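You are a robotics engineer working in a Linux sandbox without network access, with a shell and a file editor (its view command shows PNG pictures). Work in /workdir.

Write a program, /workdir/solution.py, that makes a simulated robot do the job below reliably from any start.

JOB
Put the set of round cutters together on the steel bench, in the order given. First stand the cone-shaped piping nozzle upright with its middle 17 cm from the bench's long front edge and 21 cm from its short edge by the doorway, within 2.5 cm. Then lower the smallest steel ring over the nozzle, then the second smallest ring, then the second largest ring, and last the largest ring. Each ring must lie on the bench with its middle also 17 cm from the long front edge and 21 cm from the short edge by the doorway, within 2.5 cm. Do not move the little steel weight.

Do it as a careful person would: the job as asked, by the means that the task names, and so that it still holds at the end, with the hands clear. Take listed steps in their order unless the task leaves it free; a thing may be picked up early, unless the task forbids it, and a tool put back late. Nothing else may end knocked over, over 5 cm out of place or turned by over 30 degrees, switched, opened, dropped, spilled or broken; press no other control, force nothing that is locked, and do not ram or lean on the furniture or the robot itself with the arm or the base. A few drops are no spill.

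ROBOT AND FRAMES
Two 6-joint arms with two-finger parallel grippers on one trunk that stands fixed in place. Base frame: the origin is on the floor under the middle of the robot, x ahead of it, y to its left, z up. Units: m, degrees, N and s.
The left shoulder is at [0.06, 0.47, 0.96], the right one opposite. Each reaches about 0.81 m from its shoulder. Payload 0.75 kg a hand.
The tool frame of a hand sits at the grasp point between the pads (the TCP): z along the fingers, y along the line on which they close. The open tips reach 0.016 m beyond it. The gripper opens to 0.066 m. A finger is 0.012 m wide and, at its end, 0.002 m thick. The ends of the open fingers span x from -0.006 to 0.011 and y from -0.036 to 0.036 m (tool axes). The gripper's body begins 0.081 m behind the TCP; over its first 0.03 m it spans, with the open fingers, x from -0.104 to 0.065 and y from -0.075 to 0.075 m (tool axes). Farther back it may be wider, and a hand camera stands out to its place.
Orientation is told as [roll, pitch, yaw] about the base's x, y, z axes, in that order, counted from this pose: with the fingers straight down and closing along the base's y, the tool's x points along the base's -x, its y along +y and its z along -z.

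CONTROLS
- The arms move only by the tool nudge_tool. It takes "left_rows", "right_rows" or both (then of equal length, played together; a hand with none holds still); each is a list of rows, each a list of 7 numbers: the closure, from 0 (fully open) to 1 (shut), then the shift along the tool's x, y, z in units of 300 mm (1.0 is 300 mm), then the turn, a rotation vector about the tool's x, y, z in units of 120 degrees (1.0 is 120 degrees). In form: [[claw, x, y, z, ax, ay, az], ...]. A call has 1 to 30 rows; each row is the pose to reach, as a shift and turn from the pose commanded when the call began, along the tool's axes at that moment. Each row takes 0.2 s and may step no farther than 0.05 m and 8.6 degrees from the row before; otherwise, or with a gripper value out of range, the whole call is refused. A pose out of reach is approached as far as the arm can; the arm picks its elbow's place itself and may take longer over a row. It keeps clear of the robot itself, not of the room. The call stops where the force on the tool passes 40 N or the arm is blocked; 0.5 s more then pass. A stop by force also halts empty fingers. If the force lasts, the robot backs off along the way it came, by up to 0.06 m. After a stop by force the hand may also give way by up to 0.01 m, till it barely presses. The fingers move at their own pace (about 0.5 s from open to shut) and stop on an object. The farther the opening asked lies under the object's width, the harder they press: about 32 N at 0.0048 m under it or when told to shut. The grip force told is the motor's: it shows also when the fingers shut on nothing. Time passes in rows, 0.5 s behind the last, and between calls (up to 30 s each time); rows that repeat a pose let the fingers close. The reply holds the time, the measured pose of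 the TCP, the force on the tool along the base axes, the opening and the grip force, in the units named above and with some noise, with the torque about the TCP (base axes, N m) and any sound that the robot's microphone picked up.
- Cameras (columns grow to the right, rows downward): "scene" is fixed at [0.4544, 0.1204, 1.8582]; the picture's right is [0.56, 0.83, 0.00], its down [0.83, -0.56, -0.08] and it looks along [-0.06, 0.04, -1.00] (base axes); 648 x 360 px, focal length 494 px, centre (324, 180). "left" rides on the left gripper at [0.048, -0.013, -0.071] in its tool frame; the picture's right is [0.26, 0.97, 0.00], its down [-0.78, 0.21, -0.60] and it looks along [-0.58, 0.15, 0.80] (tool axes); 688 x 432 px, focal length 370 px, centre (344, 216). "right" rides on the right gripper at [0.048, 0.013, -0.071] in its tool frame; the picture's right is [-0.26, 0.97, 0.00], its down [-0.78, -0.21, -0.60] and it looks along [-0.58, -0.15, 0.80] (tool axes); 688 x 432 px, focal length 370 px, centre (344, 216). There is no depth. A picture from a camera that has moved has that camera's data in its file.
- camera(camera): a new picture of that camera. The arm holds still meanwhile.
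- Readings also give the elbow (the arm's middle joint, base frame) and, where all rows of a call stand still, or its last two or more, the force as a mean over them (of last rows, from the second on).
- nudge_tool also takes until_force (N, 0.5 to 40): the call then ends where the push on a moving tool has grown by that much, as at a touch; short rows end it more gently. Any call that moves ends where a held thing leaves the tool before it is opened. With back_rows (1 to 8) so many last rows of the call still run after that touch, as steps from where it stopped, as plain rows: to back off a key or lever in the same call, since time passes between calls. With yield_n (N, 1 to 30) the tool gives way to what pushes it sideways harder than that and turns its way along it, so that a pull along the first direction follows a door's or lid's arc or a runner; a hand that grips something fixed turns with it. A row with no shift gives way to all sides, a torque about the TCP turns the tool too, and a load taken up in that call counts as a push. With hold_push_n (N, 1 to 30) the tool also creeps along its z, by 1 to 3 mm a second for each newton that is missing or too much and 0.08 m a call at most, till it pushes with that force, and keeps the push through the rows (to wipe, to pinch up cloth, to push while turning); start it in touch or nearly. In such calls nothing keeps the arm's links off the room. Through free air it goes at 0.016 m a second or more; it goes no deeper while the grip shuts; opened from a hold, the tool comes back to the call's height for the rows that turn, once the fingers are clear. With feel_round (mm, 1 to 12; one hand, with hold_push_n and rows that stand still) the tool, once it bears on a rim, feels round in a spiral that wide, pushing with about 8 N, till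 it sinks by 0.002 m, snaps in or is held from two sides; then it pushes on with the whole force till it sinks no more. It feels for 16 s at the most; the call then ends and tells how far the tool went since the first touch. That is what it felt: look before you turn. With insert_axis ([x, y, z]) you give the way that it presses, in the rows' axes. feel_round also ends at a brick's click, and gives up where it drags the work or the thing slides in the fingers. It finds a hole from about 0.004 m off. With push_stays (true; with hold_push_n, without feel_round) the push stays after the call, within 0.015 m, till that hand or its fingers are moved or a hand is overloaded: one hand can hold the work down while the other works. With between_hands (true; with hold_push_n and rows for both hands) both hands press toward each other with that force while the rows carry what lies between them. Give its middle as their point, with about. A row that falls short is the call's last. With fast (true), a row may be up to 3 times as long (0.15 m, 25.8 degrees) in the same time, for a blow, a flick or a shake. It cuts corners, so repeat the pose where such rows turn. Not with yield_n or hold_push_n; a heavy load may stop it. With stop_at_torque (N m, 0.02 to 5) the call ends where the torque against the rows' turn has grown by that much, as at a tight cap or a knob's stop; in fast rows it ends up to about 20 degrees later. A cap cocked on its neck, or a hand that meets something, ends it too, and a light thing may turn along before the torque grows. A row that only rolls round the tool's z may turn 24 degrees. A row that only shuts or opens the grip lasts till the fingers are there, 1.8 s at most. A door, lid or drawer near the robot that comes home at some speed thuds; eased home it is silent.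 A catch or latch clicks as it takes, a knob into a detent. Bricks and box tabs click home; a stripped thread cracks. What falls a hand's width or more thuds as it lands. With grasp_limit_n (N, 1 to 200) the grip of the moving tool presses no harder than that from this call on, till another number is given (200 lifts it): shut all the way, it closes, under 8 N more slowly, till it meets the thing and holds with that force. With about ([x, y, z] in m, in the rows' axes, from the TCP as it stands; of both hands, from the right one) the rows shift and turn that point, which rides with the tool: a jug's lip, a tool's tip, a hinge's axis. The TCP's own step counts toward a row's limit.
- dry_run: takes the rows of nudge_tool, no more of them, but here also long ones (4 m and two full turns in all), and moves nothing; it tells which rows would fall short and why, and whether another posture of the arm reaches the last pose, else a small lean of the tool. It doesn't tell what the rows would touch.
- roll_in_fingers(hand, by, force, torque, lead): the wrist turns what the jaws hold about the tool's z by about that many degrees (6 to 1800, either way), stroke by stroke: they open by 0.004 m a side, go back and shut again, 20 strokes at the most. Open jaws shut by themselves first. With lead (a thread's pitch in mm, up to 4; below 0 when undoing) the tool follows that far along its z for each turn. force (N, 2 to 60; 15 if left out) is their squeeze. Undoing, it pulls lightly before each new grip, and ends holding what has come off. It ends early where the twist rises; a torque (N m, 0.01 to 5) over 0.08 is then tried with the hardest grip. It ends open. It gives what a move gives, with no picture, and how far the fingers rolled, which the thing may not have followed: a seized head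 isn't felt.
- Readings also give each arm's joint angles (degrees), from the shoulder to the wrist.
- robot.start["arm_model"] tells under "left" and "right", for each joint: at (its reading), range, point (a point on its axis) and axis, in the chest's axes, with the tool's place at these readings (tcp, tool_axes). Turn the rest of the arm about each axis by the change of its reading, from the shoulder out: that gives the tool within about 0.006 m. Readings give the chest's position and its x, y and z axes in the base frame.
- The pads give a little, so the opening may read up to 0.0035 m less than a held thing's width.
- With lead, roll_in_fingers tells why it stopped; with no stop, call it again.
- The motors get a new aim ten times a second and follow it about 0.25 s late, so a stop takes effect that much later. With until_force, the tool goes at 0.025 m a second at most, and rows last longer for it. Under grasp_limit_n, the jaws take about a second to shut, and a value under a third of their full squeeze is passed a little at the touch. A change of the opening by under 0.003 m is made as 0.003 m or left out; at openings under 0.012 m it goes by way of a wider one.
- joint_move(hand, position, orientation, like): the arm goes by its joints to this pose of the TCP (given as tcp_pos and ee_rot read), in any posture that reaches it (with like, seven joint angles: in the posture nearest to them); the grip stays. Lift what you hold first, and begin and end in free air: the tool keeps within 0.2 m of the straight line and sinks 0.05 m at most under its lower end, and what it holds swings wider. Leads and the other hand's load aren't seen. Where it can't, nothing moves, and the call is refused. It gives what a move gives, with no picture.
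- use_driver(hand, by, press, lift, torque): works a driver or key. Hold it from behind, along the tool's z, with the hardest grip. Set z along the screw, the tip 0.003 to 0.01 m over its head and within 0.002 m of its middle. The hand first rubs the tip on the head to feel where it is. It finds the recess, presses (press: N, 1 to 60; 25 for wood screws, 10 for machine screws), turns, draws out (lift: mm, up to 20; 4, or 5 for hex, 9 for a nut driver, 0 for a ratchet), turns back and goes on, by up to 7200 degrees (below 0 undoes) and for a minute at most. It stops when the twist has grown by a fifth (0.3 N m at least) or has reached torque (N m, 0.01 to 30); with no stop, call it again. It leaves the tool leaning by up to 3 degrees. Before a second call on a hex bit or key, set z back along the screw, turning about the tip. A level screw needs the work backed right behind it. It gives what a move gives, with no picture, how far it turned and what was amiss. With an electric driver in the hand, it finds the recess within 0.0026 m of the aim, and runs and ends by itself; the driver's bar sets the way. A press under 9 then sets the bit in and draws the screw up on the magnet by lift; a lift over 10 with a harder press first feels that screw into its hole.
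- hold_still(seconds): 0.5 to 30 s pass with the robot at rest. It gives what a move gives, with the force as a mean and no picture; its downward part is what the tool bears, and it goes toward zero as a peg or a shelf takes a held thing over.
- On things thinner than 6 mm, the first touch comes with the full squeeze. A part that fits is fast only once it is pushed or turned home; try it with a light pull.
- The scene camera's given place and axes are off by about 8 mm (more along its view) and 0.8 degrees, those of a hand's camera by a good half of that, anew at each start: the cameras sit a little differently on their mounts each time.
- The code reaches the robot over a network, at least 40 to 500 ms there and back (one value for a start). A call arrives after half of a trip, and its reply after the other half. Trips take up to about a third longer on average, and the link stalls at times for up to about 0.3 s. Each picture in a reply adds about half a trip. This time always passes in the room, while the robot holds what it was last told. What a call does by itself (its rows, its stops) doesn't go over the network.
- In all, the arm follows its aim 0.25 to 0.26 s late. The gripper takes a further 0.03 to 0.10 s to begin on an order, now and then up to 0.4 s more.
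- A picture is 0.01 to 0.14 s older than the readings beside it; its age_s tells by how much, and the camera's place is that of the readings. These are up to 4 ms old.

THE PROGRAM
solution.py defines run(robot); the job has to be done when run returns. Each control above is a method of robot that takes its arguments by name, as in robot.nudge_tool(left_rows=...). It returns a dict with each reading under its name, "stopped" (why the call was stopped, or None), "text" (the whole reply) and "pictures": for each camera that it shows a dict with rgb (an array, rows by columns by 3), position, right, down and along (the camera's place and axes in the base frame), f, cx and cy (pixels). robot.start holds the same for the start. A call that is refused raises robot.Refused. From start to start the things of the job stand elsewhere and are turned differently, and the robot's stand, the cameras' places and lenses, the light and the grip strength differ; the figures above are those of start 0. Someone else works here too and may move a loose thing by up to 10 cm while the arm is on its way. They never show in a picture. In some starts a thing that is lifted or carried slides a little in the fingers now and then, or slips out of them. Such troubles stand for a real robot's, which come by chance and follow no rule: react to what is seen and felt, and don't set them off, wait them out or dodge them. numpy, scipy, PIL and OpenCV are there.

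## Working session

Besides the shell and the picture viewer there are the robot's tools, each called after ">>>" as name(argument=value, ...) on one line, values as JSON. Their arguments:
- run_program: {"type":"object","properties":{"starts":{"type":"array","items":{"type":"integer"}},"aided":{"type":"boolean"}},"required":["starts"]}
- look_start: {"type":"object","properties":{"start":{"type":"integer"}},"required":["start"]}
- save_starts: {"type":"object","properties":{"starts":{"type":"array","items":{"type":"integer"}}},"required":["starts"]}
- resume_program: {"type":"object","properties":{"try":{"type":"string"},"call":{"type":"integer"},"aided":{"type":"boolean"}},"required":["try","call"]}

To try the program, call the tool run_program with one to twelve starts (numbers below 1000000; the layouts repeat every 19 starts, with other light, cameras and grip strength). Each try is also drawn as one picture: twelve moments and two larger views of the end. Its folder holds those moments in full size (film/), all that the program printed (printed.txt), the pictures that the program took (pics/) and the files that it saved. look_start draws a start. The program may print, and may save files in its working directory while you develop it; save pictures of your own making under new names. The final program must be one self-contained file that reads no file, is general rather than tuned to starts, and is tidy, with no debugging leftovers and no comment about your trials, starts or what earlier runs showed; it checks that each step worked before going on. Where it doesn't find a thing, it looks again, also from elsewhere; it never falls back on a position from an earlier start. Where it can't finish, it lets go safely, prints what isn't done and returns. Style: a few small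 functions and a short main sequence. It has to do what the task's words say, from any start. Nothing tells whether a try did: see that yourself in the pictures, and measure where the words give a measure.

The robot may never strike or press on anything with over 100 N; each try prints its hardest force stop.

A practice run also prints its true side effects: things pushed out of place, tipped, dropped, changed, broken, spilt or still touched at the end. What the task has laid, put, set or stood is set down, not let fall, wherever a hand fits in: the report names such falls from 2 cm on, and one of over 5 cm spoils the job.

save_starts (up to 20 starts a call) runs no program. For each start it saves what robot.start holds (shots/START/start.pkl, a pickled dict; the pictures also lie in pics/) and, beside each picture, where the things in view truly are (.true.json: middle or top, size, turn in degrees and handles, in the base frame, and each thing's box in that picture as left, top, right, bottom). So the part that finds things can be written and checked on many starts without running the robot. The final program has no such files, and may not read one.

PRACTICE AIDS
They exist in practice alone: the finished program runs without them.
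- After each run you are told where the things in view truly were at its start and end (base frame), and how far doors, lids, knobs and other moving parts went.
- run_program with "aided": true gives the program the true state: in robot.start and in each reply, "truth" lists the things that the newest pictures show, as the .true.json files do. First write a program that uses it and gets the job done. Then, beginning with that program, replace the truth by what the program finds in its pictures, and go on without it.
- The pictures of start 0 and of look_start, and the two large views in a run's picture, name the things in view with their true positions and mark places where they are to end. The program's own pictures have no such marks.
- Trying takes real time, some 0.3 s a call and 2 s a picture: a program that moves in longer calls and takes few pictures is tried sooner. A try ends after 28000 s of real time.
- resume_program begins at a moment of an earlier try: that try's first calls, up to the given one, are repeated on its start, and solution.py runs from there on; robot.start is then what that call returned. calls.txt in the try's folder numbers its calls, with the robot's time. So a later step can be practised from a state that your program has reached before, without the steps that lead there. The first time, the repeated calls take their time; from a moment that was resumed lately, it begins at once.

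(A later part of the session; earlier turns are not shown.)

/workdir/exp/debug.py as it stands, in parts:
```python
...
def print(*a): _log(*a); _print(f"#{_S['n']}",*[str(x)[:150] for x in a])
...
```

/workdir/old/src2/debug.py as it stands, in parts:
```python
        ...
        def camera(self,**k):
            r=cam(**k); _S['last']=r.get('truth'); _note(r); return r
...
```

```bash
cd /workdir && head -24 runs/026_start11/log.txt | cut -c1-170; sed -n 9,20p runs/026_start11/calls.txt; echo; cut -c1-170 runs/026_start24/log.txt | grep -v "sink z\|lookalike"
```

```text
   joint_move left None [6.2, -32.3, 0.0, 114.3, 0.0, 98.6, 0.1]
   joint_move right None [6.4, -32.4, 0.0, 114.3, -0.1, 99.2, 0.4]
SURVEY goal [553.5 104.1] nest off [0. 0.] {'54': [446, 110], '74': [400, 4], '64': [502, 24], '44': [652, 192]} [[520, 256], [792, -134], [820, -432], [686, 312], [790, 
PLAN nozzle l +25/0 s0.8
    [520. 256. 900.] [553.5 104.1] offset [0. 0. 0.] twist [0. 0. 0.]
 #4 l inspect z85 err [-0.4 -1.   0.1] 0.3 F [2 0 7] o66.0
   pic0 nozzle sup 0.78 share 1.00 d [ 0.3 -3.  -5.3] [ 2.9  1.9 13.9] lean 3 inspect
   pic0 nozzle sup 0.77 share 1.00 d [ 0.2 -0.1 -0.3] [0.3 0.3 0.3] lean 4 is_lookalike
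   pic0 weight sup 0.42 share 1.00 d [ 0.5  0.6 -2.2] [-0.  -0.1 -0. ] lean 0 is_lookalike
 #7 l take z69 err [-0.2 -1.4  0.9] 0.3 F [1 2 6] o42.2
 #8 l take z56 err [-0.7 -0.5 -1.6] 0.1 F [-11   0   1] o42.2
   pic1 nozzle sup 0.78 share 1.00 d [-1.   1.8 -1.6] [-0.7  0.2 -3.4] lean 1 take
 #10 l take z27 err [1.1 1.4 0.7] 0.3 F [-10   0   2] o42.2
   STOP in move stopped in row 5 (left hand): the held thing left the tool; the commanded pose is now the measured one [-10.5   4.7  -4.1]
 #14 l let_go z114 err [ 0.3 -0.8 -3.6] 0.1 F [ 2  0 -9] o42.2
Trouble: the left arm stopped in row 5 (left hand): the held thing left the tool; the commanded pose is now the measured one
 #16 l park z190 err [-3.5 -0.6  0.4] 1.3 F [10  0  5] o66.0
   joint_move left None [6.4, -32.7, 0.0, 114.5, -0.4, 99.2, 0.2]
SURVEY goal [553.5 104.1] nest off [0. 0.] {'54': [446, 110], '74': [400, 4], '64': [502, 24], '44': [652, 190]} [[792, -134], [820, -432], [686, 312], [790, -198], [790,
PLAN nozzle l +35/0 s1.5
    [518.5 260.5 900. ] [553.5 104.1] offset [ 3.8 -7.  -1.3] twist [-1.5 -3.1  0. ]
 #19 l inspect z84 err [0.4 1.3 1.8] 0.4 F [-6  0  4] o66.0
   pic2 nozzle sup 0.37 share 1.00 d [ 26.9 -12.8  27. ] [ -2.    4.1 -38.2] lean 5 inspect
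 #21 l inspect z110 err [-2.1  0.6  2.5] 0.2 F [0 1 8] o66.0
9 31.7 s camera
10 33.7 s nudge_tool
11 37.1 s nudge_tool
12 39.9 s nudge_tool
13 42.7 s nudge_tool
14 44.7 s nudge_tool
15 46.9 s nudge_tool
16 51.1 s nudge_tool
17 52.2 s joint_move
18 52.4 s camera
19 61.5 s nudge_tool
20 61.8 s camera

   joint_move left None [6.3, -32.4, 0.0, 114.2, 0.0, 99.1, 0.2]
   joint_move right None [6.1, -32.0, 0.0, 114.1, 0.2, 98.8, 0.0]
SURVEY goal [581.8 -86.6] nest off [0. 0.] {'64': [524, -156], '44': [634, -32], '74': [436, -160], '54': [480, -76]} [[682, 102], [710, 130]] t 30 call 3
PLAN nozzle l +55/0 s8.0 ASIDE
    [682. 102. 900.] [536.  26.] offset [0. 0. 0.] twist [0. 0. 0.]
 #4 l inspect z85 err [-2.1  0.5 -7.8] 0.8 F [-20   2  -1] o66.0
   pic0 nozzle sup 0.74 share 1.00 d [ 0.5 -0.8  4.5] [  1.8   0.6 -20.7] lean 2 inspect
 #7 l take z60 err [-0.7 -1.4 -0.6] 0.3 F [-25   3  -2] o42.1
 #8 l take z51 err [ 0.7  0.3 -0.5] 0.4 F [-25   4   1] o42.1
   pic1 nozzle sup 0.49 share 1.00 d [ -2.   -5.4 -11.6] [  1.1   0.  -24.1] lean 1 take
 #11 l let_go z80 err [0.8 1.2 5.7] 0.6 F [25 -3 -1] o42.1
Trouble: the nozzle is no longer where it was
 #13 l park z190 err [-2.6 -2.7  2.2] 1.1 F [10 -2  6] o66.0
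SURVEY goal [581.8 -86.6] nest off [0. 0.] {'64': [524, -156], '44': [634, -32], '74': [436, -160], '54': [480, -76]} [[626, 96], [620, -58], [710, 128]] t 164 call 14
PLAN nozzle l +45/0 s2.5 ASIDE
    [626.  96. 900.] [536.  -4.] offset [ 0.9 -3.1  5.6] twist [-1.4 -1.3  0. ]
 #15 l inspect z91 err [-1.6 -0.  -4.4] 0.8 F [-17  -1  -1] o66.0
   pic2 nozzle sup 0.61 share 1.00 d [ 3.   5.1 -5.1] [  0.8  -0.1 -22.3] lean 1 inspect
 #18 l take z62 err [-1.4 -0.8 -2.5] 0.4 F [-21   0  -1] o42.1
 #19 l take z51 err [ 0.1 -0.   0.6] 0.2 F [-22   0  -1] o42.1
   pic3 nozzle sup 0.63 share 1.00 d [-2.9  1.3 -1.1] [0.3 0.9 0.7] lean 1 take
 #21 l take z29 err [0.3 0.6 0.3] 0.2 F [-25   0  -3] o42.1
 #23 l take z70 err [-2.2 -0.   1.4] 0.2 F [-1  0 -9] o17.7
 #24 l set_down z71 err [-1.5  1.  -0.5] 0.4 F [-25   1  -5] o17.7
   pic4 nozzle sup 0.75 share 0.90 d [ 1.2  1.4 -0. ] [0.6 0.8 0.9] lean 2 check
   pic4 nozzle sup 0.76 share 0.90 d [ 1.2  1.4 -0. ] [0.7 1.  0.9] lean 3 check
 #26 l set_down z47 err [-0.5  0.1  0.4] 0.1 F [ 6 -1  7] o17.7
 #33 l let_go z64 err [-0.2  0.9  3. ] 0.4 F [24 -1  0] o41.6
 #35 l park z190 err [-2.6 -1.   2.5] 0.9 F [ 8 -2  6] o65.8
SURVEY goal [581.8 -86.6] nest off [0. 0.] {'64': [524, -156], '44': [634, -32], '74': [436, -160], '54': [480, -76]} [[540, -6], [710, 130]] t 388 call 36
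PLAN nozzle r +40/0 s2.3
    [540.  -6. 900.] [581.8 -86.6] offset [3.6 0.8 0.8] twist [0. 0. 0.]
 #37 r inspect z86 err [-1.6 -1.5 -4.8] 0.6 F [-17   0   0] o66.0
   pic5 nozzle sup 0.75 share 1.00 d [-0.1  6.3 -5. ] [ 1.2  2.1 17.4] lean 2 inspect
 #40 r take z61 err [-1.2 -1.  -1.1] 0.3 F [-22   0  -1] o42.1
 #41 r take z49 err [-0.1  0.8  0.4] 0.2 F [-22   1  -1] o42.1
   pic6 nozzle sup 0.75 share 1.00 d [-3.2  1.4  0.7] [-0.1  0.3  0.1] lean 0 take
 #43 r take z27 err [-0.2 -0.5  0. ] 0.2 F [-25  -1   0] o42.1
 #45 r take z68 err [-1.3  0.3 -0.7] 0.2 F [-2  0 -9] o17.4
   STOP in move stopped in row 6 (right hand): the held thing left the tool; the commanded pose is now the measured one [-3.6 -2.3 -2.6]
 #48 r let_go z107 err [ 0.4 -0.1 -3.6] 0.3 F [24 -1  1] o42.4
Trouble: the right arm stopped in row 6 (right hand): the held thing left the tool; the commanded pose is now the measured one
 #50 r park z190 err [-6.7 -0.5  2.4] 1.8 F [10  2  7] o66.0
   joint_move right None [5.5, -33.5, 0.0, 115.0, 0.4, 99.4, -0.2]
SURVEY goal [581.8 -86.6] nest off [0. 0.] {'44': [634, -32], '74': [436, -160], '54': [480, -76], '64': [524, -156]} [[552, -110], [710, 130]] t 524 call 52
PLAN nozzle r +30/0 s9.9
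    [ 552. -110.  900.] [581.8 -86.6] offset [ 6.8  5.9 -3.2] twist [-2.2 -1.1  0. ]
 #53 r inspect z82 err [ 0.8  3.8 -5.7] 0.5 F [-13   1   0] o66.0
   pic7 nozzle sup 0.60 share 1.00 d [ 8.9 11.2 -6.5] [ 2.  -2.   4.6] lean 3 inspect
 #56 r take z55 err [-2.5 -1.1 -1.8] 0.3 F [-21   2  -1] o42.1
 #57 r take z42 err [ 1.4 -0.4  1.1] 0.3 F [-21   0  -2] o42.1
   pic8 nozzle sup 0.55 share 1.00 d [-4.7  0.5  7.1] [-0.3  0.3 -0.6] lean 0 take
 #59 r take z23 err [-0.3 -0.1 -1.1] 0.3 F [-22   1   0] o42.1
 #61 r take z63 err [-1.   0.2 -3. ] 0.3 F [ 0  0 -9] o18.2
 #62 r set_down z56 err [-0.6 -0.5  2.8] 0.3 F [-27   0  -3] o17.7
   pic9 nozzle sup 0.78 share 0.90 d [-7.9 -6.6  4.5] [-2.2  4.5  5.1] lean 5 check
   pic9 nozzle sup 0.80 share 0.90 d [-8.1 -6.8  4.1] [-3.6  6.9  4.7] lean 8 check
 #64 r set_down z28 err [-0.6 -0.6 -0.7] 0.1 F [32 -1 -1] o17.7
 #68 r let_go z59 err [-0.2  0.6  2. ] 0.4 F [26  1 -2] o41.6
 #70 r park z190 err [-1.9  2.6  1.9] 0.6 F [10  1  5] o65.5
SURVEY goal [581.8 -86.6] nest off [10.2  6.6] {'64': [524, -156], '44': [634, -32], '74': [436, -160], '54': [480, -76]} [[710, 130]] t 695 call 71
SURVEY goal [581.8 -86.6] nest off [0. 0.] {'64': [524, -156], '44': [634, -32], '74': [436, -160], '54': [480, -76]} [[592, -80], [710, 130]] t 715 call 72
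PLAN nozzle r +40/0 s3.1
    [592. -80. 900.] [581.8 -86.6] offset [ 12.9  13.9 -13.6] twist [-2.8  1.7  0. ]
 #73 r inspect z71 err [-2.  -0.6 -6.4] 0.7 F [-18   0   0] o65.5
   pic10 nozzle sup 0.72 share 1.00 d [-10.5 -11.    8.6] [ -2.9   2.6 -10.3] lean 4 inspect
 #76 r take z64 err [-2.9  0.1 -1.9] 0.5 F [-21  -1  -1] o42.1
 #77 r take z52 err [ 1.3 -0.1  1. ] 0.4 F [-22  -1  -2] o42.1
   pic11 nozzle sup 0.75 share 1.00 d [-0.3  2.1 -1.9] [ 0.1 -0.1  0.2] lean 0 take
 #79 r take z27 err [ 0.6 -0.8 -1.6] 0.2 F [-25   0  -1] o42.1
 #81 r take z67 err [-0.7  0.1 -1. ] 0.2 F [-2 -1 -9] o18.2
 #82 r set_down z69 err [0.7 0.  1.1] 0.4 F [28 -1 -1] o18.2
   pic12 nozzle sup 0.84 share 0.92 d [-1.7 -0.4 -0.6] [-0.9  1.5 -0.7] lean 1 check
   pic12 nozzle sup 0.85 share 0.92 d [-1.8 -0.5 -0.6] [-1.2  1.7 -0.6] lean 2 check
 #84 r set_down z46 err [ 0.  -0.7  4.1] 0.1 F [5 0 6] o18.2
 #85 r set_down z46 err [-0.2 -0.9 -1.1] 0.2 F [ 5 -1  6] o18.2
 #91 r let_go z61 err [-0.5 -0.2  1.1] 0.5 F [24 -1 -2] o42.1
 #93 r park z190 err [-2.5 -1.   2.3] 0.9 F [10  1  6] o66.0
SURVEY goal [581.8 -86.6] nest off [ 4.2 -3.4] {'44': [634, -32], '64': [524, -156], '74': [436, -160], '54': [480, -76]} [[710, 130]] t 881 call 94
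PLAN 44 mm  r +55/0 s10.0 ASIDE
    [634. -32. 900.] [ 536. -244.] offset [ 5.7  6.1 -0.2] twist [-2.3 -2.2  0. ]
 #95 r inspect z85 err [-2.7 -0.5 -6.4] 0.8 F [-19   0  -1] o66.0
   pic13 44 mm ring sup 0.76 share 1.00 d [-2.5  2.7  0.6] [ 1.8 -0.4  0. ] lean 2 inspect
 #98 r take z52 err [-2.9 -1.4 -1.7] 0.3 F [-24   2  -1] o62.9
 #99 r take z44 err [-1.3  0.4 -5.4] 0.6 F [-26   0   0] o62.9
 #100 r take z44 err [0.6 1.5 1.4] 0.3 F [ 0  0 -8] o62.9
   pic14 44 mm ring sup 0.87 share 0.88 d [-1.4  2.8 -0.4] [ 0.2 -0.4  0. ] lean 0 take
 #102 r take z26 err [-0.9 -0.2  0.1] 0.3 F [-29   1  -1] o62.9
 #104 r take z82 err [-0.1  0.5  1.1] 0.2 F [ -1   0 -10] o42.1
 #105 r set_down z83 err [ 0.8 -1.6  0.8] 0.4 F [-9  5  0] o42.1
   pic15 44 mm ring sup 0.70 share 0.81 d [-2.6  0.2 -0.7] [-0.6  0.1 -0. ] lean 0 check
   pic15 44 mm ring sup 0.70 share 0.81 d [-2.6  0.2 -0.7] [-0.6  0.2 -0. ] lean 0 check
 #107 r set_down z43 err [ 0.2 -0.8  1.4] 0.4 F [ 2 -1  6] o42.1
 #113 r let_go z51 err [-0.3  0.7 -2.6] 0.6 F [  1   1 -10] o61.9
 #115 r park z190 err [-0.3 -0.2  3.3] 0.7 F [10 -3  6] o65.8
SURVEY goal [581.8 -86.6] nest off [ 4.2 -3.4] {'64': [524, -156], '74': [436, -160], '54': [480, -76], '44': [538, -248]} [[710, 130]] t 1030 call 116
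PLAN 44 mm  r -35/0 s2.8
    [ 538. -248.  900.] [586. -90.] offset [ 2.7  6.3 -1.9] twist [-3.5 -0.9  0. ]
 #118 r inspect z104 err [-1.  -1.1 -3.7] 0.7 F [-14   1  -2] o65.8
   pic16 44 mm ring sup 0.84 share 1.00 d [ 3.4 -1.9  1. ] [-1.4 -0.3 -0. ] lean 1 inspect
 #120 r read_nest z105 err [-1.8 -0.8 -0.7] 0.6 F [-25   1  -5] o65.8
   pic17 nozzle sup 0.74 share 1.00 d [ 1.1 -0.2 -4.2] [ 0.   0.1 -2.6] lean 0 read_nest
 #123 r take z61 err [-1.4  0.8  1.4] 0.2 F [-15   0   0] o61.9
 #124 r take z49 err [-0.3  0.5 -0.5] 0.2 F [-15   1   0] o61.9
   pic18 44 mm ring sup 0.83 share 1.00 d [-0.5  1.2 -0. ] [ 0.  0. -0.] lean 0 take
 #126 r take z24 err [-0.4 -0.5 -0.8] 0.2 F [-15   0   2] o61.9
 #128 r take z65 err [-1.4  0.6 -1.1] 0.3 F [ -1   0 -10] o42.1
   STOP in move stopped in row 8 (right hand): the held thing left the tool; the commanded pose is now the measured one [0.6 0.5 0.7]
 #131 r let_go z118 err [ 0.8  0.8 -4. ] 0.3 F [25 -2  2] o61.6
 #133 r confirm z101 err [ 0.9 -1.4 -5.7] 0.8 F [-26   1  -4] o65.8
   pic19 Nest44 sup 0.79 share 1.00 d [-18.1 -32.9   1.1] [-0.2  0.5  0. ] lean 1 seek_at_nest
Trouble: the right arm stopped in row 8 (right hand): the held thing left the tool; the commanded pose is now the measured one
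 #136 r park z190 err [-4.5  0.1  0.3] 0.9 F [10  1  4] o65.8
   joint_move right None [5.5, -33.7, 0.0, 114.8, 0.3, 99.1, -0.5]
SURVEY goal [581.8 -86.6] nest off [ -1.8 -27.4] {'54': [480, -76], '74': [436, -160], '64': [524, -156], '44': [570, -136]} [[708, 130]] t 1184 call 138
SURVEY goal [581.8 -86.6] nest off [0. 0.] {'74': [436, -160], '54': [480, -76], '64': [524, -156], '44': [570, -124]} [[710, 130]] t 1206 call 139
PLAN 44 mm  r +25/0 s3.6 ASIDE
    [ 570. -124.  900.] [ 536. -244.] offset [ 6.7  6.8 -4.8] twist [-2.1 -1.2  0. ]
 #140 r inspect z80 err [-0.4  1.1 -4. ] 0.4 F [-9  1  3] o65.8
   pic20 44 mm ring sup 0.62 share 1.00 d [-0.1 -2.5  5.1] [ 0.  -1.4  0. ] lean 1 inspect
 #143 r take z70 err [-1.8 -1.7  0.9] 0.2 F [-23   1  -3] o61.6
 #144 r take z56 err [ 0.6 -1.1 -1.4] 0.2 F [-23  -1  -3] o61.6
   pic21 44 mm ring sup 0.68 share 0.97 d [-0.7  3.8 -0.1] [ 0.1  0.2 -0. ] lean 0 take
 #146 r take z29 err [ 1.5 -0.4 -1.5] 0.3 F [-25  -1  -2] o61.6
 #148 r take z68 err [-0.2  1.3 -2.9] 0.0 F [-1  0 -9] o42.6
 #149 r set_down z68 err [-0.2 -0.3  2.2] 0.1 F [22 -1  2] o42.6
   pic22 44 mm ring sup 0.83 share 0.76 d [ 0.   1.2 -0. ] [-0.3 -0.2  0. ] lean 1 check
   pic22 44 mm ring sup 0.83 share 0.76 d [ 0.   1.2 -0. ] [-0.3 -0.2  0. ] lean 1 check
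 #151 r set_down z44 err [ 0.3 -1.2  1. ] 0.3 F [3 1 7] o42.6
 #158 r let_go z66 err [ 0.4 -1.4  0.7] 0.4 F [19  0 -1] o61.6
 #160 r park z190 err [-0.3 -0.4  1.9] 0.8 F [11  1  6] o66.0
SURVEY goal [581.8 -86.6] nest off [0. 0.] {'64': [524, -156], '74': [436, -160], '54': [480, -76], '44': [540, -250]} [[710, 130]] t 1357 call 161
PLAN nozzle r +35/0 s2.6
    [584.2 -85.9 900. ] [581.8 -86.6] offset [ 4.9  4.2 -1. ] twist [-1.3 -0.1  0. ]
 #162 r inspect z84 err [-1.9 -1.1 -4.6] 0.7 F [-18   0  -1] o66.0
   pic23 nozzle sup 0.33 share 1.00 d [ 21.3 -46.1 -11.7] [-0.3  1.6  8.4] lean 2 inspect
   pic23 nozzle sup 0.82 share 1.00 d [32.5 50.8  0.2] [15.6  4.2 27.4] lean 101 seek
   pic23 nozzle sup 0.72 share 1.00 d [40.7 72.  -8.5] [16.3 12.8 12.5] lean 101 seek
   pic23 nozzle sup 0.74 share 1.00 d [32.6 78.8 -8. ] [-16.1 -22.9  -3.8] lean 101 seek
   pic23 nozzle sup 0.69 share 1.00 d [19.2 75.9 -3.2] [-13.  -23.8 -19.7] lean 108 seek
PLAN nozzle l -115/0 s84.3 ASIDE lean 101>101
    [596.1 -35.2 912.5] [550.7  10.4] offset [ 4.9  4.2 -1. ] twist [-2.1 -1.5  0. ]
 #164 l inspect z84 err [ -1.1  -2.9 -11.1] 1.1 F [-22   0  -2] o65.8
   pic24 nozzle sup 0.58 share 1.00 d [-1.5  2.   2.7] [-2.4 -2.3  1.1] lean 100 inspect
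 #167 l take z59 err [-3.  -3.8 -4. ] 0.8 F [-24   2   0] o42.1
 #168 l take z51 err [-0.5  0.4 -3.3] 0.6 F [-24   2  -1] o42.1
   pic25 nozzle sup 0.59 share 0.88 d [-0.3  0.5 -1.3] [-0.9 -0.3  0.1] lean 100 take
 #170 l take z34 err [-0.3 -1.9 -2.5] 0.2 F [-29   1   0] o42.1
 #171 l take z34 err [-0.4 -0.5 -2.8] 0.2 F [-17   0   2] o42.1
 #174 l let_go z59 err [-0.3 -2.5  3.8] 0.3 F [26 -3 -2] o42.4
Trouble: the fingers did not get the nozzle
 #177 l park z190 err [-2.8 -0.3 -0.3] 0.3 F [ 6 -1  2] o66.0
 #178 r park z190 err [-0.9  0.2  1.9] 1.0 F [11  1  5] o66.0
SURVEY goal [581.8 -86.6] nest off [0. 0.] {'64': [524, -156], '74': [436, -160], '54': [480, -76], '44': [540, -250]} [[710, 130]] t 1556 call 179
PLAN nozzle l +100/0 s77.7 ASIDE lean 100>100
    [594.6 -33.1 915.2] [550.8  10.5] offset [ 4.9  4.2 -1. ] twist [-2.1 -1.5  0. ]
 #180 l inspect z84 err [ -1.6  -4.6 -12.7] 1.1 F [-19  -1   0] o66.0
   pic26 nozzle sup 0.53 share 1.00 d [  6.1 -13.9  -3.7] [-6.7 -1.5 10.9] lean 103 inspect
 #183 l take z55 err [-2.4 -2.5 -5.1] 0.6 F [-26   0  -2] o42.4
 #184 l take z47 err [-0.3 -1.6 -1.2] 0.5 F [-28  -2  -1] o42.4
   pic27 nozzle sup 0.66 share 1.00 d [1.2 2.1 0.4] [ 1.  -1.3  3.7] lean 101 take
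 #186 l take z32 err [ 0.6 -3.1 -1.4] 0.5 F [-33  -4   0] o42.4
 #187 l take z32 err [0.1 1.3 0.9] 0.2 F [34  2 -3] o42.4
 #190 l let_go z60 err [-0.6 -1.3  5.1] 0.4 F [25  2 -3] o41.6
Trouble: the fingers did not get the nozzle
 #192 l park z190 err [-2.5 -0.1  1.7] 0.7 F [ 9 -2  5] o65.5
Not done. Not seen in place: 44 mm ring, 54 mm ring, 64 mm ring, 74 mm ring.
real 1714 pics 28
```

View /workdir/runs/026_start24/film.png

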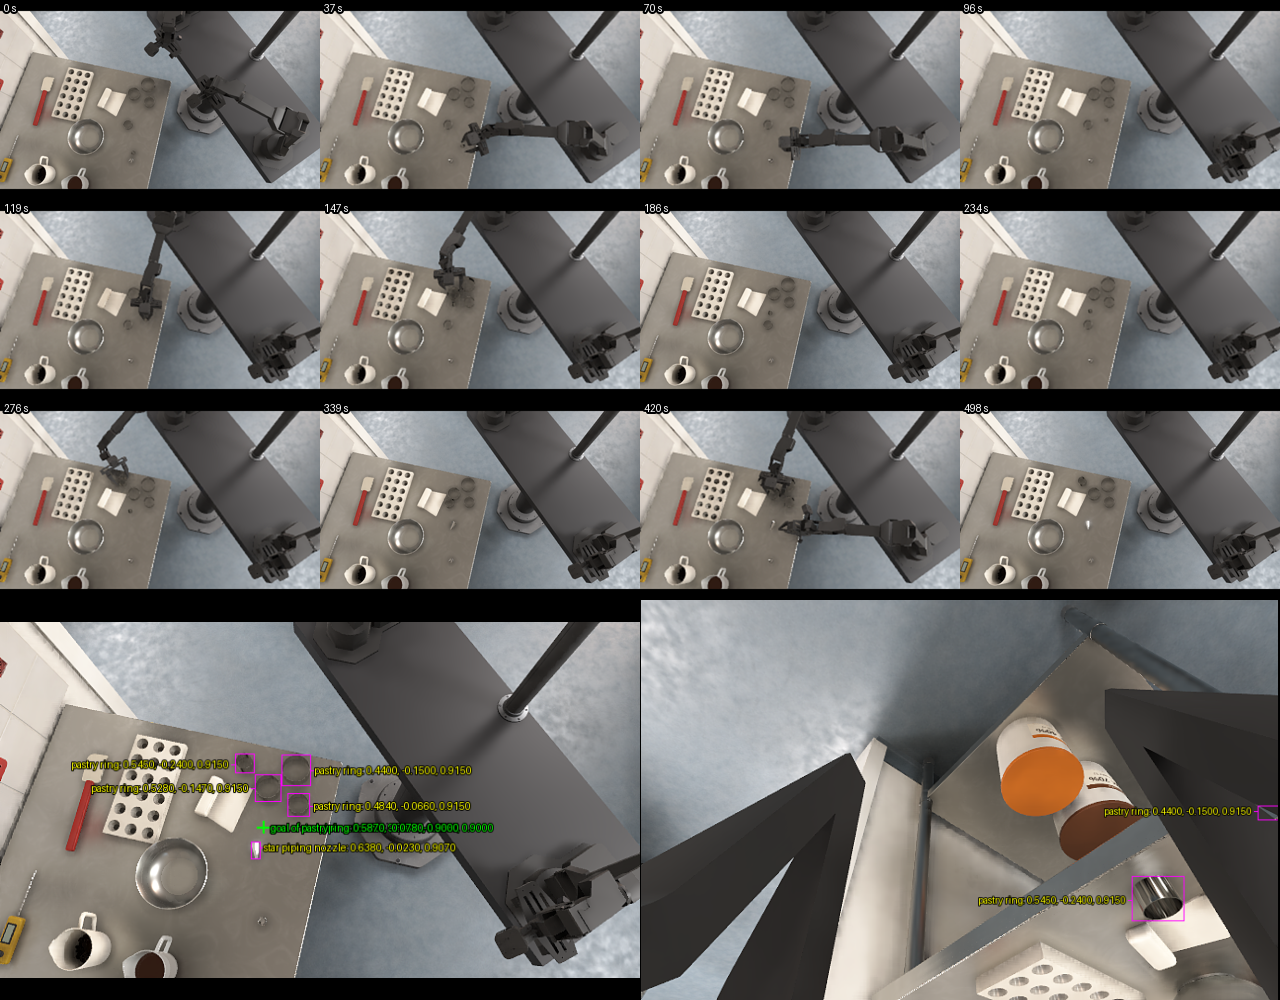

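```bash
cd /workdir && cat > solution.py <<'E'
import numpy as np
from scipy.spatial.transform import Rotation
def tr(r): return [(o['centre'],o.get('tilt')) for o in r.get('truth') or [] if 'nozzle' in o['name']]
def run(robot):
    r=robot.start
    A=Rotation.from_euler('xyz',r['left_ee_rot'],degrees=True).as_matrix()@np.diag([-1,1,-1])
    up=A[2]
    print(r['left_tcp_pos'],r['left_opening'],r['left_grasp_force'])
    print(tr(robot.camera(camera='left')))
    for k in range(10):
        r=robot.nudge_tool(left_rows=[[1,*(up*0.005/0.3),0,0,0]]*2)
        print(r['clock'],r['left_tcp_pos'],r['left_opening'],r['left_grasp_force'],r['stopped'],tr(robot.camera(camera='left')))
        if r['stopped']: print(r['text'][-400:]); break
    print(tr(robot.camera(camera='scene')))
E
```

```text
(no output)
```

>>> resume_program(try="026_start11", call=11, aided=true)

```text
start 11: the program ran to its end; ended at 55 s after 22 calls; force stops 0; side effects: nozzle tipped; nozzle on the floor; nozzle was dropped, not set down; picture: runs/027_start11/film.png
truly, at the start (base frame, m): star piping nozzle middle [0.52, 0.252, 0.921], turned 101.0 degrees; pastry ring middle [0.652, 0.185, 0.915], turned -91.0 degrees; pastry ring middle [0.445, 0.106, 0.915], turned -128.0 degrees; pastry ring middle [0.502, 0.021, 0.915], turned -45.0 degrees; pastry ring middle [0.399, 0.0, 0.915], turned 142.0 degrees; bench scraper middle [0.62, -0.011, 0.911], turned -55.0 degrees; test weight middle [0.686, 0.304, 0.913], turned -45.0 degrees
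truly, at the end (base frame, m): star piping nozzle middle [0.191, 0.887, 0.007], turned -107.0 degrees; pastry ring middle [0.652, 0.185, 0.915], turned -91.0 degrees; pastry ring middle [0.445, 0.106, 0.915], turned -128.0 degrees; pastry ring middle [0.502, 0.021, 0.915], turned -45.0 degrees; pastry ring middle [0.399, 0.0, 0.915], turned 142.0 degrees; test weight middle [0.686, 0.304, 0.913], turned -45.0 degrees; bench scraper middle [0.62, -0.011, 0.911], turned -55.0 degrees; mixing bowl middle [0.806, 0.099, 0.938], turned -135.0 degrees; chocolate jug middle [0.932, 0.257, 0.955], turned 36.0 degrees
[0.5221, 0.253, 0.9276] 0.0187 4.8
[([0.522, 0.253, 0.921], 0)]
38.9 [0.5217, 0.2532, 0.9276] 0.0187 4.9 None [([0.521, 0.253, 0.922], 0)]
40.5 [0.5219, 0.2534, 0.9301] 0.0187 5.2 None [([0.521, 0.253, 0.924], 1)]
42.1 [0.5217, 0.2531, 0.9322] 0.0187 4.8 None [([0.521, 0.253, 0.926], 1)]
43.7 [0.5222, 0.2528, 0.9355] 0.0187 5.0 None [([0.521, 0.253, 0.929], 1)]
45.3 [0.5227, 0.253, 0.9384] 0.0187 5.5 None [([0.522, 0.253, 0.932], 1)]
46.9 [0.5225, 0.2529, 0.9415] 0.0187 5.3 None [([0.522, 0.253, 0.935], 2)]
48.5 [0.522, 0.2534, 0.9431] 0.0187 4.7 None [([0.521, 0.253, 0.937], 2)]
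50.2 [0.5218, 0.2532, 0.9462] 0.0187 5.2 None [([0.521, 0.253, 0.94], 2)]
51.8 [0.5222, 0.253, 0.9517] 0.0187 4.6 None [([0.521, 0.253, 0.946], 2)]
54.1 [0.5223, 0.2532, 0.9581] 0.0 0.1 stopped in row 2 (left hand): the held thing left the tool; the commanded pose is now the measured one [([0.217, 0.888, 0.019], 82)]
_force: 0.2
right_joint angles: [6.2, -32.9, 0.0, 114.8, -0.2, 98.9, 0.3]
right_elbow: [-0.0521, -0.482, 1.2442]
left joints allow a turn about the tool's z of: [170.0, -180.0]
chest position: [0.0001, 0.0001, 0.96]
chest axes: [[1.0, 0.0, 0.0], [0.0, 1.0, 0.0], [0.0, 0.0, 1.0]]
heard: thud, thud
stopped in row 2 (left hand): the held thing left the tool; the commanded pose is now the measured one
[([0.191, 0.887, 0.007], 100)]
```

```bash
cd /workdir && cat > exp/hold.py <<'E'
import numpy as np
from scipy.spatial.transform import Rotation
def tr(r): return [(o['centre'],o.get('tilt')) for o in r.get('truth') or [] if 'nozzle' in o['name']]
def run(robot):
    r=robot.start
    A=Rotation.from_euler('xyz',r['left_ee_rot'],degrees=True).as_matrix()@np.diag([-1,1,-1])
    up=A[2]
    print(r['left_tcp_pos'],r['left_opening'],r['left_grasp_force'])
    w=r['left_opening']
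    for d in DS:
        c=1-(w-d/1000)/0.066
        r=robot.nudge_tool(left_rows=[[c,0,0,0,0,0,0]]*4)
        print(d,r['clock'],r['left_opening'],r['left_grasp_force'],r['stopped'])
    for k in range(2):
        r=robot.nudge_tool(left_rows=[[c,*(up*z/0.3),0,0,0] for z in (0.012,0.024,0.024,0.024)])
        print(r['clock'],r['left_tcp_pos'],r['left_opening'],r['left_grasp_force'],r['stopped'],tr(robot.camera(camera='left')))
        if r['stopped']: print(r['text'][-200:]); break
    robot.hold_still(seconds=2)
    print(tr(robot.camera(camera='scene')))
E
cp exp/hold.py solution.py; echo "DS=[1.5]" >> solution.py
```

```text
(no output)
```

>>> resume_program(try="026_start11", call=11, aided=true)

```text
start 11: the program ran to its end; ended at 47 s after 7 calls; force stops 0; side effects: nozzle is still touched; picture: runs/028_start11/film.png
truly, at the start (base frame, m): star piping nozzle middle [0.52, 0.252, 0.921], turned 101.0 degrees; pastry ring middle [0.652, 0.185, 0.915], turned -91.0 degrees; pastry ring middle [0.445, 0.106, 0.915], turned -128.0 degrees; pastry ring middle [0.502, 0.021, 0.915], turned -45.0 degrees; pastry ring middle [0.399, 0.0, 0.915], turned 142.0 degrees; bench scraper middle [0.62, -0.011, 0.911], turned -55.0 degrees; test weight middle [0.686, 0.304, 0.913], turned -45.0 degrees
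truly, at the end (base frame, m): star piping nozzle middle [0.522, 0.253, 0.95], turned 101.0 degrees; main bench top [1.11, 0.332, 0.9], turned -45.0 degrees; pastry ring middle [0.652, 0.185, 0.915], turned -91.0 degrees; pastry ring middle [0.445, 0.106, 0.915], turned -128.0 degrees; pastry ring middle [0.502, 0.021, 0.915], turned -45.0 degrees; pastry ring middle [0.399, 0.0, 0.915], turned 142.0 degrees; test weight middle [0.686, 0.304, 0.913], turned -45.0 degrees; bench scraper middle [0.62, -0.011, 0.911], turned -55.0 degrees; mixing bowl middle [0.806, 0.099, 0.938], turned -135.0 degrees; chocolate jug middle [0.932, 0.257, 0.955], turned 36.0 degrees
[0.5221, 0.253, 0.9276] 0.0187 4.8
1.5 39.6 0.0187 4.8 None
41.2 [0.5215, 0.2533, 0.936] 0.0187 5.0 None [([0.521, 0.253, 0.93], 1)]
43.2 [0.5218, 0.2531, 0.954] 0.0187 5.5 None [([0.521, 0.253, 0.948], 2)]
[([0.522, 0.253, 0.95], 2)]
```

```bash
cd /workdir && sed -i 's/for k in range(2)/for k in range(3)/' exp/hold.py && cp exp/hold.py solution.py; echo "DS=[1.5]" >> solution.py
```

```text
(no output)
```

>>> resume_program(try="026_start11", call=11, aided=true)

```text
start 11: the program ran to its end; ended at 49 s after 9 calls; force stops 0; side effects: nozzle is still touched; picture: runs/029_start11/film.png
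truly, at the start (base frame, m): star piping nozzle middle [0.52, 0.252, 0.921], turned 101.0 degrees; pastry ring middle [0.652, 0.185, 0.915], turned -91.0 degrees; pastry ring middle [0.445, 0.106, 0.915], turned -128.0 degrees; pastry ring middle [0.502, 0.021, 0.915], turned -45.0 degrees; pastry ring middle [0.399, 0.0, 0.915], turned 142.0 degrees; bench scraper middle [0.62, -0.011, 0.911], turned -55.0 degrees; test weight middle [0.686, 0.304, 0.913], turned -45.0 degrees
truly, at the end (base frame, m): star piping nozzle middle [0.522, 0.252, 0.975], turned 101.0 degrees; pastry ring middle [0.652, 0.185, 0.915], turned -91.0 degrees; pastry ring middle [0.445, 0.106, 0.915], turned -128.0 degrees; pastry ring middle [0.502, 0.021, 0.915], turned -45.0 degrees; pastry ring middle [0.399, 0.0, 0.915], turned 142.0 degrees; test weight middle [0.686, 0.304, 0.913], turned -45.0 degrees; bench scraper middle [0.62, -0.011, 0.911], turned -55.0 degrees; mixing bowl middle [0.806, 0.099, 0.938], turned -135.0 degrees; chocolate jug middle [0.932, 0.257, 0.955], turned 36.0 degrees
[0.5221, 0.253, 0.9276] 0.0187 4.8
1.5 39.6 0.0187 4.8 None
41.2 [0.5216, 0.2532, 0.9364] 0.0187 5.0 None [([0.521, 0.253, 0.93], 1)]
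43.2 [0.5215, 0.2532, 0.9539] 0.0187 5.5 None [([0.521, 0.253, 0.948], 2)]
45.2 [0.5226, 0.253, 0.9788] 0.0187 5.1 None [([0.522, 0.252, 0.973], 2)]
[([0.522, 0.252, 0.975], 2)]
```

```bash
cd /workdir && sed -i "s/    w=r\['left_opening'\]/    w=0.0187/; s/r=robot.nudge_tool(left_rows=\[\[c,0,0,0,0,0,0\]\]\*4)/r=robot.nudge_tool(left_rows=[[c,0,0,0,0,0,0]]*4,grasp_limit_n=LIM)/" exp/hold.py && cp exp/hold.py solution.py; echo "DS=[3.0]; LIM=7" >> solution.py
```

```text
(no output)
```

>>> resume_program(try="026_start11", call=10, aided=true)

```text
start 11: the program ran to its end; ended at 46 s after 9 calls; force stops 0; side effects: nozzle tipped; nozzle on the floor; nozzle was dropped, not set down; picture: runs/030_start11/film.png
truly, at the start (base frame, m): star piping nozzle middle [0.52, 0.252, 0.921], turned 101.0 degrees; pastry ring middle [0.652, 0.185, 0.915], turned -91.0 degrees; pastry ring middle [0.445, 0.106, 0.915], turned -128.0 degrees; pastry ring middle [0.502, 0.021, 0.915], turned -45.0 degrees; pastry ring middle [0.399, 0.0, 0.915], turned 142.0 degrees; bench scraper middle [0.62, -0.011, 0.911], turned -55.0 degrees; test weight middle [0.686, 0.304, 0.913], turned -45.0 degrees
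truly, at the end (base frame, m): star piping nozzle middle [0.029, 1.182, 0.007], turned -59.0 degrees; main bench top [1.11, 0.332, 0.9], turned -45.0 degrees; pastry ring middle [0.652, 0.185, 0.915], turned -91.0 degrees; pastry ring middle [0.445, 0.106, 0.915], turned -128.0 degrees; pastry ring middle [0.502, 0.021, 0.915], turned -45.0 degrees; pastry ring middle [0.399, 0.0, 0.915], turned 142.0 degrees; test weight middle [0.686, 0.304, 0.913], turned -45.0 degrees; bench scraper middle [0.62, -0.011, 0.911], turned -55.0 degrees; mixing bowl middle [0.806, 0.099, 0.938], turned -135.0 degrees; chocolate jug middle [0.932, 0.257, 0.955], turned 36.0 degrees
[0.5212, 0.2533, 0.9278] 0.0422 0.1
3.0 37.1 0.0187 4.9 None
38.8 [0.5208, 0.2539, 0.9348] 0.0187 5.0 None [([0.52, 0.254, 0.929], 2)]
40.8 [0.5222, 0.2531, 0.9541] 0.017 0.0 None [([0.452, 0.329, 0.692], 76)]
42.6 [0.522, 0.2532, 0.9636] 0.017 0.0 stopped in row 1 (left hand): the held thing left the tool; the commanded pose is now the measured one [([0.029, 1.182, 0.007], 100)]
, 0.0001, 0.96]
chest axes: [[1.0, 0.0, 0.0], [0.0, 1.0, 0.0], [0.0, 0.0, 1.0]]
heard: thud, thud
stopped in row 1 (left hand): the held thing left the tool; the commanded pose is now the measured one
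[([0.029, 1.182, 0.007], 100)]
```

```bash
cd /workdir && cp exp/hold.py solution.py; echo "DS=[18.7]; LIM=3" >> solution.py
```

```text
(no output)
```

>>> resume_program(try="026_start11", call=10, aided=true)

```text
start 11: the program ran to its end; ended at 45 s after 7 calls; force stops 0; side effects: nozzle tipped; nozzle on the floor; nozzle was dropped, not set down; picture: runs/031_start11/film.png
truly, at the start (base frame, m): star piping nozzle middle [0.52, 0.252, 0.921], turned 101.0 degrees; pastry ring middle [0.652, 0.185, 0.915], turned -91.0 degrees; pastry ring middle [0.445, 0.106, 0.915], turned -128.0 degrees; pastry ring middle [0.502, 0.021, 0.915], turned -45.0 degrees; pastry ring middle [0.399, 0.0, 0.915], turned 142.0 degrees; bench scraper middle [0.62, -0.011, 0.911], turned -55.0 degrees; test weight middle [0.686, 0.304, 0.913], turned -45.0 degrees
truly, at the end (base frame, m): pastry ring middle [0.652, 0.185, 0.915], turned -91.0 degrees; pastry ring middle [0.445, 0.106, 0.915], turned -128.0 degrees; pastry ring middle [0.502, 0.021, 0.915], turned -45.0 degrees; pastry ring middle [0.399, 0.0, 0.915], turned 142.0 degrees; test weight middle [0.686, 0.304, 0.913], turned -45.0 degrees; bench scraper middle [0.62, -0.011, 0.911], turned -55.0 degrees; mixing bowl middle [0.806, 0.099, 0.938], turned -135.0 degrees; chocolate jug middle [0.932, 0.257, 0.955], turned 36.0 degrees
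[0.5212, 0.2533, 0.9278] 0.0422 0.1
18.7 37.1 0.0187 4.9 None
38.7 [0.5208, 0.2539, 0.9349] 0.0187 5.0 None [([0.52, 0.254, 0.929], 2)]
41.3 [0.5216, 0.2533, 0.9551] 0.0 14.1 stopped in row 4 (left hand): the held thing left the tool; the commanded pose is now the measured one []
0.0001, 0.0001, 0.96]
chest axes: [[1.0, 0.0, 0.0], [0.0, 1.0, 0.0], [0.0, 0.0, 1.0]]
heard: thud
stopped in row 4 (left hand): the held thing left the tool; the commanded pose is now the measured one
[]
```

```bash
cd /workdir && cp exp/hold.py solution.py; echo "DS=[18.7]; LIM=1.5" >> solution.py
```

```text
(no output)
```

>>> resume_program(try="026_start11", call=10, aided=true)

```text
start 11: the program ran to its end; ended at 46 s after 9 calls; force stops 0; side effects: nozzle is still touched; picture: runs/032_start11/film.png
truly, at the start (base frame, m): star piping nozzle middle [0.52, 0.252, 0.921], turned 101.0 degrees; pastry ring middle [0.652, 0.185, 0.915], turned -91.0 degrees; pastry ring middle [0.445, 0.106, 0.915], turned -128.0 degrees; pastry ring middle [0.502, 0.021, 0.915], turned -45.0 degrees; pastry ring middle [0.399, 0.0, 0.915], turned 142.0 degrees; bench scraper middle [0.62, -0.011, 0.911], turned -55.0 degrees; test weight middle [0.686, 0.304, 0.913], turned -45.0 degrees
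truly, at the end (base frame, m): star piping nozzle middle [0.522, 0.252, 0.974], turned 101.0 degrees; pastry ring middle [0.652, 0.185, 0.915], turned -91.0 degrees; pastry ring middle [0.445, 0.106, 0.915], turned -128.0 degrees; pastry ring middle [0.502, 0.021, 0.915], turned -45.0 degrees; pastry ring middle [0.399, 0.0, 0.915], turned 142.0 degrees; test weight middle [0.686, 0.304, 0.913], turned -45.0 degrees; bench scraper middle [0.62, -0.011, 0.911], turned -55.0 degrees; mixing bowl middle [0.806, 0.099, 0.938], turned -135.0 degrees; chocolate jug middle [0.932, 0.257, 0.955], turned 36.0 degrees
[0.5212, 0.2533, 0.9278] 0.0422 0.1
18.7 37.1 0.0187 3.6 None
38.7 [0.5208, 0.2539, 0.9348] 0.0187 3.7 None [([0.52, 0.254, 0.929], 2)]
40.8 [0.5221, 0.2531, 0.954] 0.0187 3.4 None [([0.521, 0.253, 0.948], 2)]
42.8 [0.5225, 0.2529, 0.9785] 0.0187 3.8 None [([0.522, 0.253, 0.972], 2)]
[([0.522, 0.252, 0.974], 2)]
```

```bash
cd /workdir && cat tp2.py util.py; export OMP_NUM_THREADS=1; python vw.py 026_start24 23 25 26 27
```

```text
from tp import *
exec(open('src/f_job.py').read())
def one(s):
    arms,S,pl,upd=world(s); out=f'{s:2d} '
    for shp in ORDER:
        for k in range(2):
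            upd(); p=plan_move(arms,S,shp,Pose(pl[shp]),False,[])
            pl[shp]=S.nest if p.nests else p.end.place
            if p.nests: break
        if shp in RINGS[1:]:
            c=Carry(p,[]); rim=Pose(S.nest+.03*UP); out+=f'| {shp.name[:2]} '
            for yaw in range(-90,91,45):
                side=yawed(bearing(p.putting[:,0])+yaw)[:,0]; t=c.dipped(rim,side,0,0,16); q=p.arm.posture(t); out+='%.1f(e%.0f r%.0f) '%(p.arm.strain(t),q[2],q[5])
    return out
if __name__=='__main__':
    from multiprocessing import Pool
    with Pool(2) as p:
        for o in p.imap(one,[int(a) for a in sys.argv[1:]] or range(19)): print(o,flush=True)
import json,pickle,numpy as np,cv2
from PIL import Image
def load(path):
    d=json.load(open(path+'.json')); d={k:(np.array(v) if isinstance(v,list) else v) for k,v in d.items()}
    d['rgb']=np.array(Image.open(path+'.png').convert('RGB')); return d
def start(s): return pickle.load(open(f'shots/{s}/start.pkl','rb'))
def truth(s):
    T={}
    for c in ['left','right','scene']:
        for o in json.load(open(f'shots/{s}/pics/000_{c}.true.json'))['things']:
            n=o['name']
            if n=='pastry ring': n='r%d'%round(o['size'][0]*1000)
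            T[n]=o
    return T
def proj(p,X):
    d=np.asarray(X)-p['position']; z=d@p['along']
    return np.stack([p['cx']+p['f']*(d@p['right'])/z,p['cy']+p['f']*(d@p['down'])/z],-1)
def back(p,uv,z):
    uv=np.asarray(uv,float); r=p['along']+((uv[...,0:1]-p['cx'])*p['right']+(uv[...,1:2]-p['cy'])*p['down'])/p['f']
    return p['position']+r*((z-p['position'][2])/r[...,2:3])
def save(path,im,s=1):
    if s!=1: im=cv2.resize(im,None,fx=s,fy=s,interpolation=cv2.INTER_CUBIC)
    Image.fromarray(im).save(path)
def top(p,x0,x1,y0,y1,z,res):
    xs=np.arange(x1,x0,-res); ys=np.arange(y1,y0,-res)
    X=np.stack(np.meshgrid(xs,ys,indexing='ij')+(np.full((len(xs),len(ys)),z),),-1)
    uv=(proj(p,X)-0.5).astype(np.float32)
    return cv2.remap(p['rgb'],uv[...,0],uv[...,1],cv2.INTER_CUBIC)
def corner_of(b):
    a=np.radians(b['yaw']); ex=np.array([np.cos(a),np.sin(a)]); ey=np.array([-ex[1],ex[0]])
    c=np.array(b['top'][:2])-.4*ex-.77*ey; return c,ey,ex
CORN={0:(.212,.141,-45),1:(.212,.141,-45),2:(.25,.1,-90),3:(.177,.176,-45),4:(.25,.1,-90),5:(.318,-.106,-45),6:(.3,.15,-90),7:(.177,.106,-45),8:(.212,.141,-45),9:(.2,-.05,-90),10:(.248,.106,-45),11:(.283,.071,-45),12:(.212,.141,-45),13:(.2,-.1,-90),14:(.3,.15,-90),15:(.3,.05,0),16:(.283,.141,-45),17:(.248,.106,-45),18:(.283,.141,-45)}
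def layout(s):
    T={}
    for k in range(s%19,60,19): T.update(truth(k))
    x,y,a=CORN[s%19]; a=np.radians(a); ex=np.array([np.cos(a),np.sin(a),0]); ey=np.array([-ex[1],ex[0],0]); c=np.array([x,y,.9])
    return T,c,ex,ey
```

View /workdir/pics/a.png

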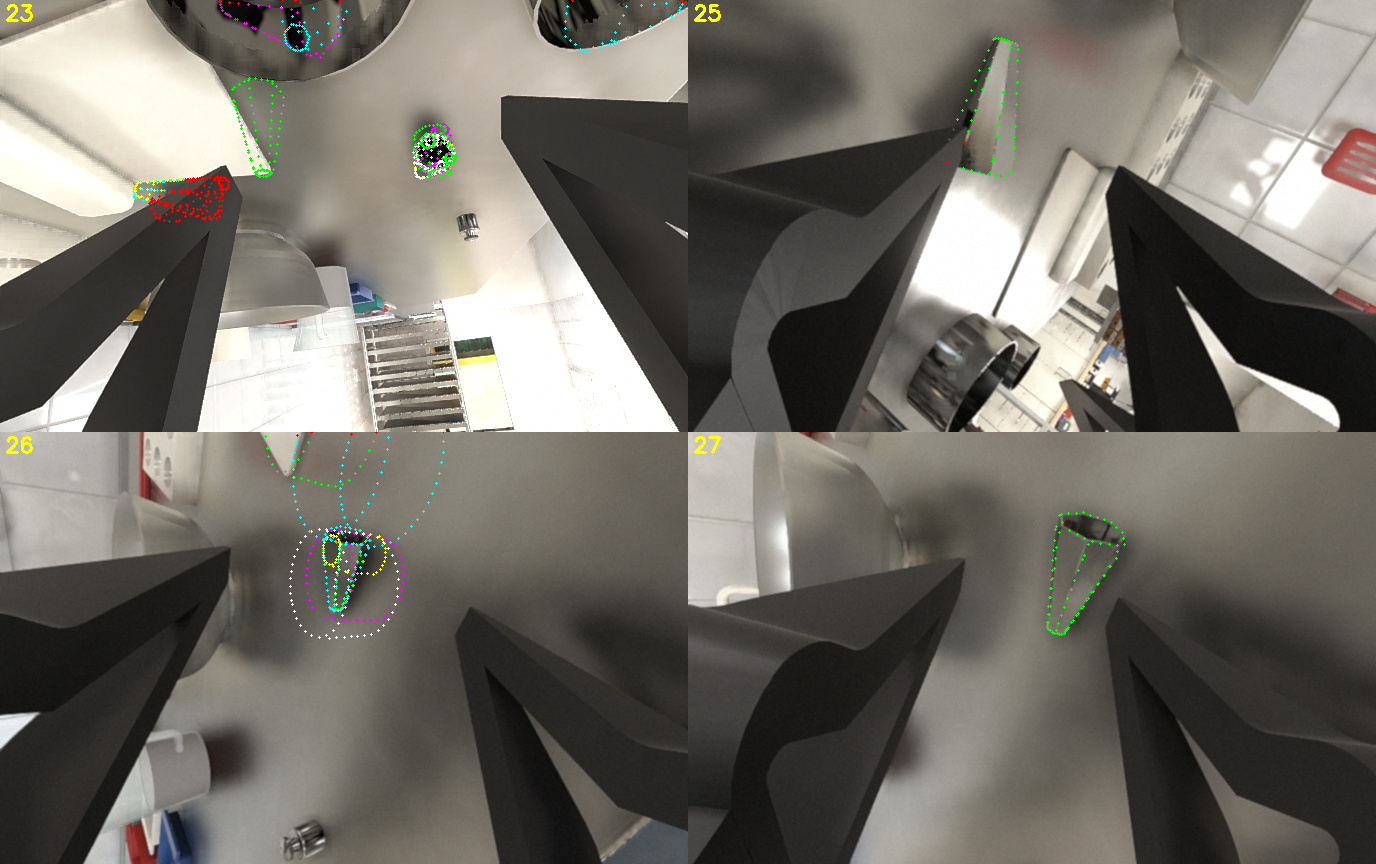

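```bash
cd /workdir && cat tp.py
```

```text
import sys,time,glob,types
from util import *
exec(''.join(open(f).read() for f in sorted(glob.glob('src/[a-e]_*.py'))))
class Rb: pass
def world(s):
    rb=Rb(); rb.start=start(s); arms=[Arm(rb,h) for h in('left','right')]
    T,c,ex,ey=layout(s); P=lambda k:np.r_[T[k]['centre'][:2],.9]
    pl={NOZZLE:P('star piping nozzle'),**{r:P('r'+r.name[:2]) for r in RINGS}}
    ex_=[(BOWL,c+ex*(np.array(P('r64')-c)@ex+.16)+ey*.39)]+([(WEIGHT,P('test weight'))] if 'test weight' in T else [])
    S=Survey.__new__(Survey); S.goal=S.nest=c+.17*ex+.21*ey
    def upd():
        S.things=list(pl.items())+ex_
        free=[p for p in (c+ex*x+ey*y for x in np.arange(.055,.4,.03) for y in np.arange(.055,.45,.03)) if .09<apart(p,S.goal)<.18 and all(apart(p,q)>sh.radius+.05 for sh,q in S.things)]
        S.free=free[::len(free)//10+1]
    return arms,S,pl,upd
def desc(S,p):
    p.hold=hold_of(p.shape,p.tilt,p.side)
    def d(pose,axes,things):
        tool=holding(p.hold,pose,axes); q=p.arm.posture(tool.moved(.05*UP)); pts=np.vstack([o.skin(Pose(x)) for o,x in things]+[UP])
        return 'r%+.0f e%.0f c%.0f'%(q[5],q[2],1000*clearance(tool,hand_parts(gape(p.shape)),pts))
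    ax=p.hold.inverse().axes; tl=np.degrees(np.arctan2(ax[0,2],-ax[2,2]))
    return '| %s %s%+.0f%s %.1f [%s][%s]%s '%(p.shape.name[:2],p.arm.side[0],tl,'' if not is_wide(p.shape) else '+-'[int(p.side=={'left':-1,'right':1}[p.arm.side])],p.strain,d(p.start,p.taking,S.others(p.shape,p.start.place)),d(p.end,p.putting,S.others(p.shape,p.start.place,not p.nests)),'' if p.nests else ' STAGE%.0f'%lean(p.end.axes))+''.join('W%.0f '%(1000*(off_path(x,p.start.place,p.end.place)-p.shape.radius-.01)) for o,x in S.things if o is WEIGHT and off_path(x,p.start.place,p.end.place)<.08)
def one(s):
    arms,S,pl,upd=world(s); out=f'{s:2d} '; t=time.time()
    for shp in ORDER:
        for k in range(2):
            upd(); p=plan_move(arms,S,shp,Pose(pl[shp]),False,[]); out+=desc(S,p)
            pl[shp]=S.nest if p.nests else p.end.place
            if p.nests: break
    return out+'%.0fs'%(time.time()-t)
if __name__=='__main__':
    from multiprocessing import Pool
    with Pool(2) as p:
        for o in p.imap(one,[int(a) for a in sys.argv[1:]] or range(19)): print(o,flush=True)
```

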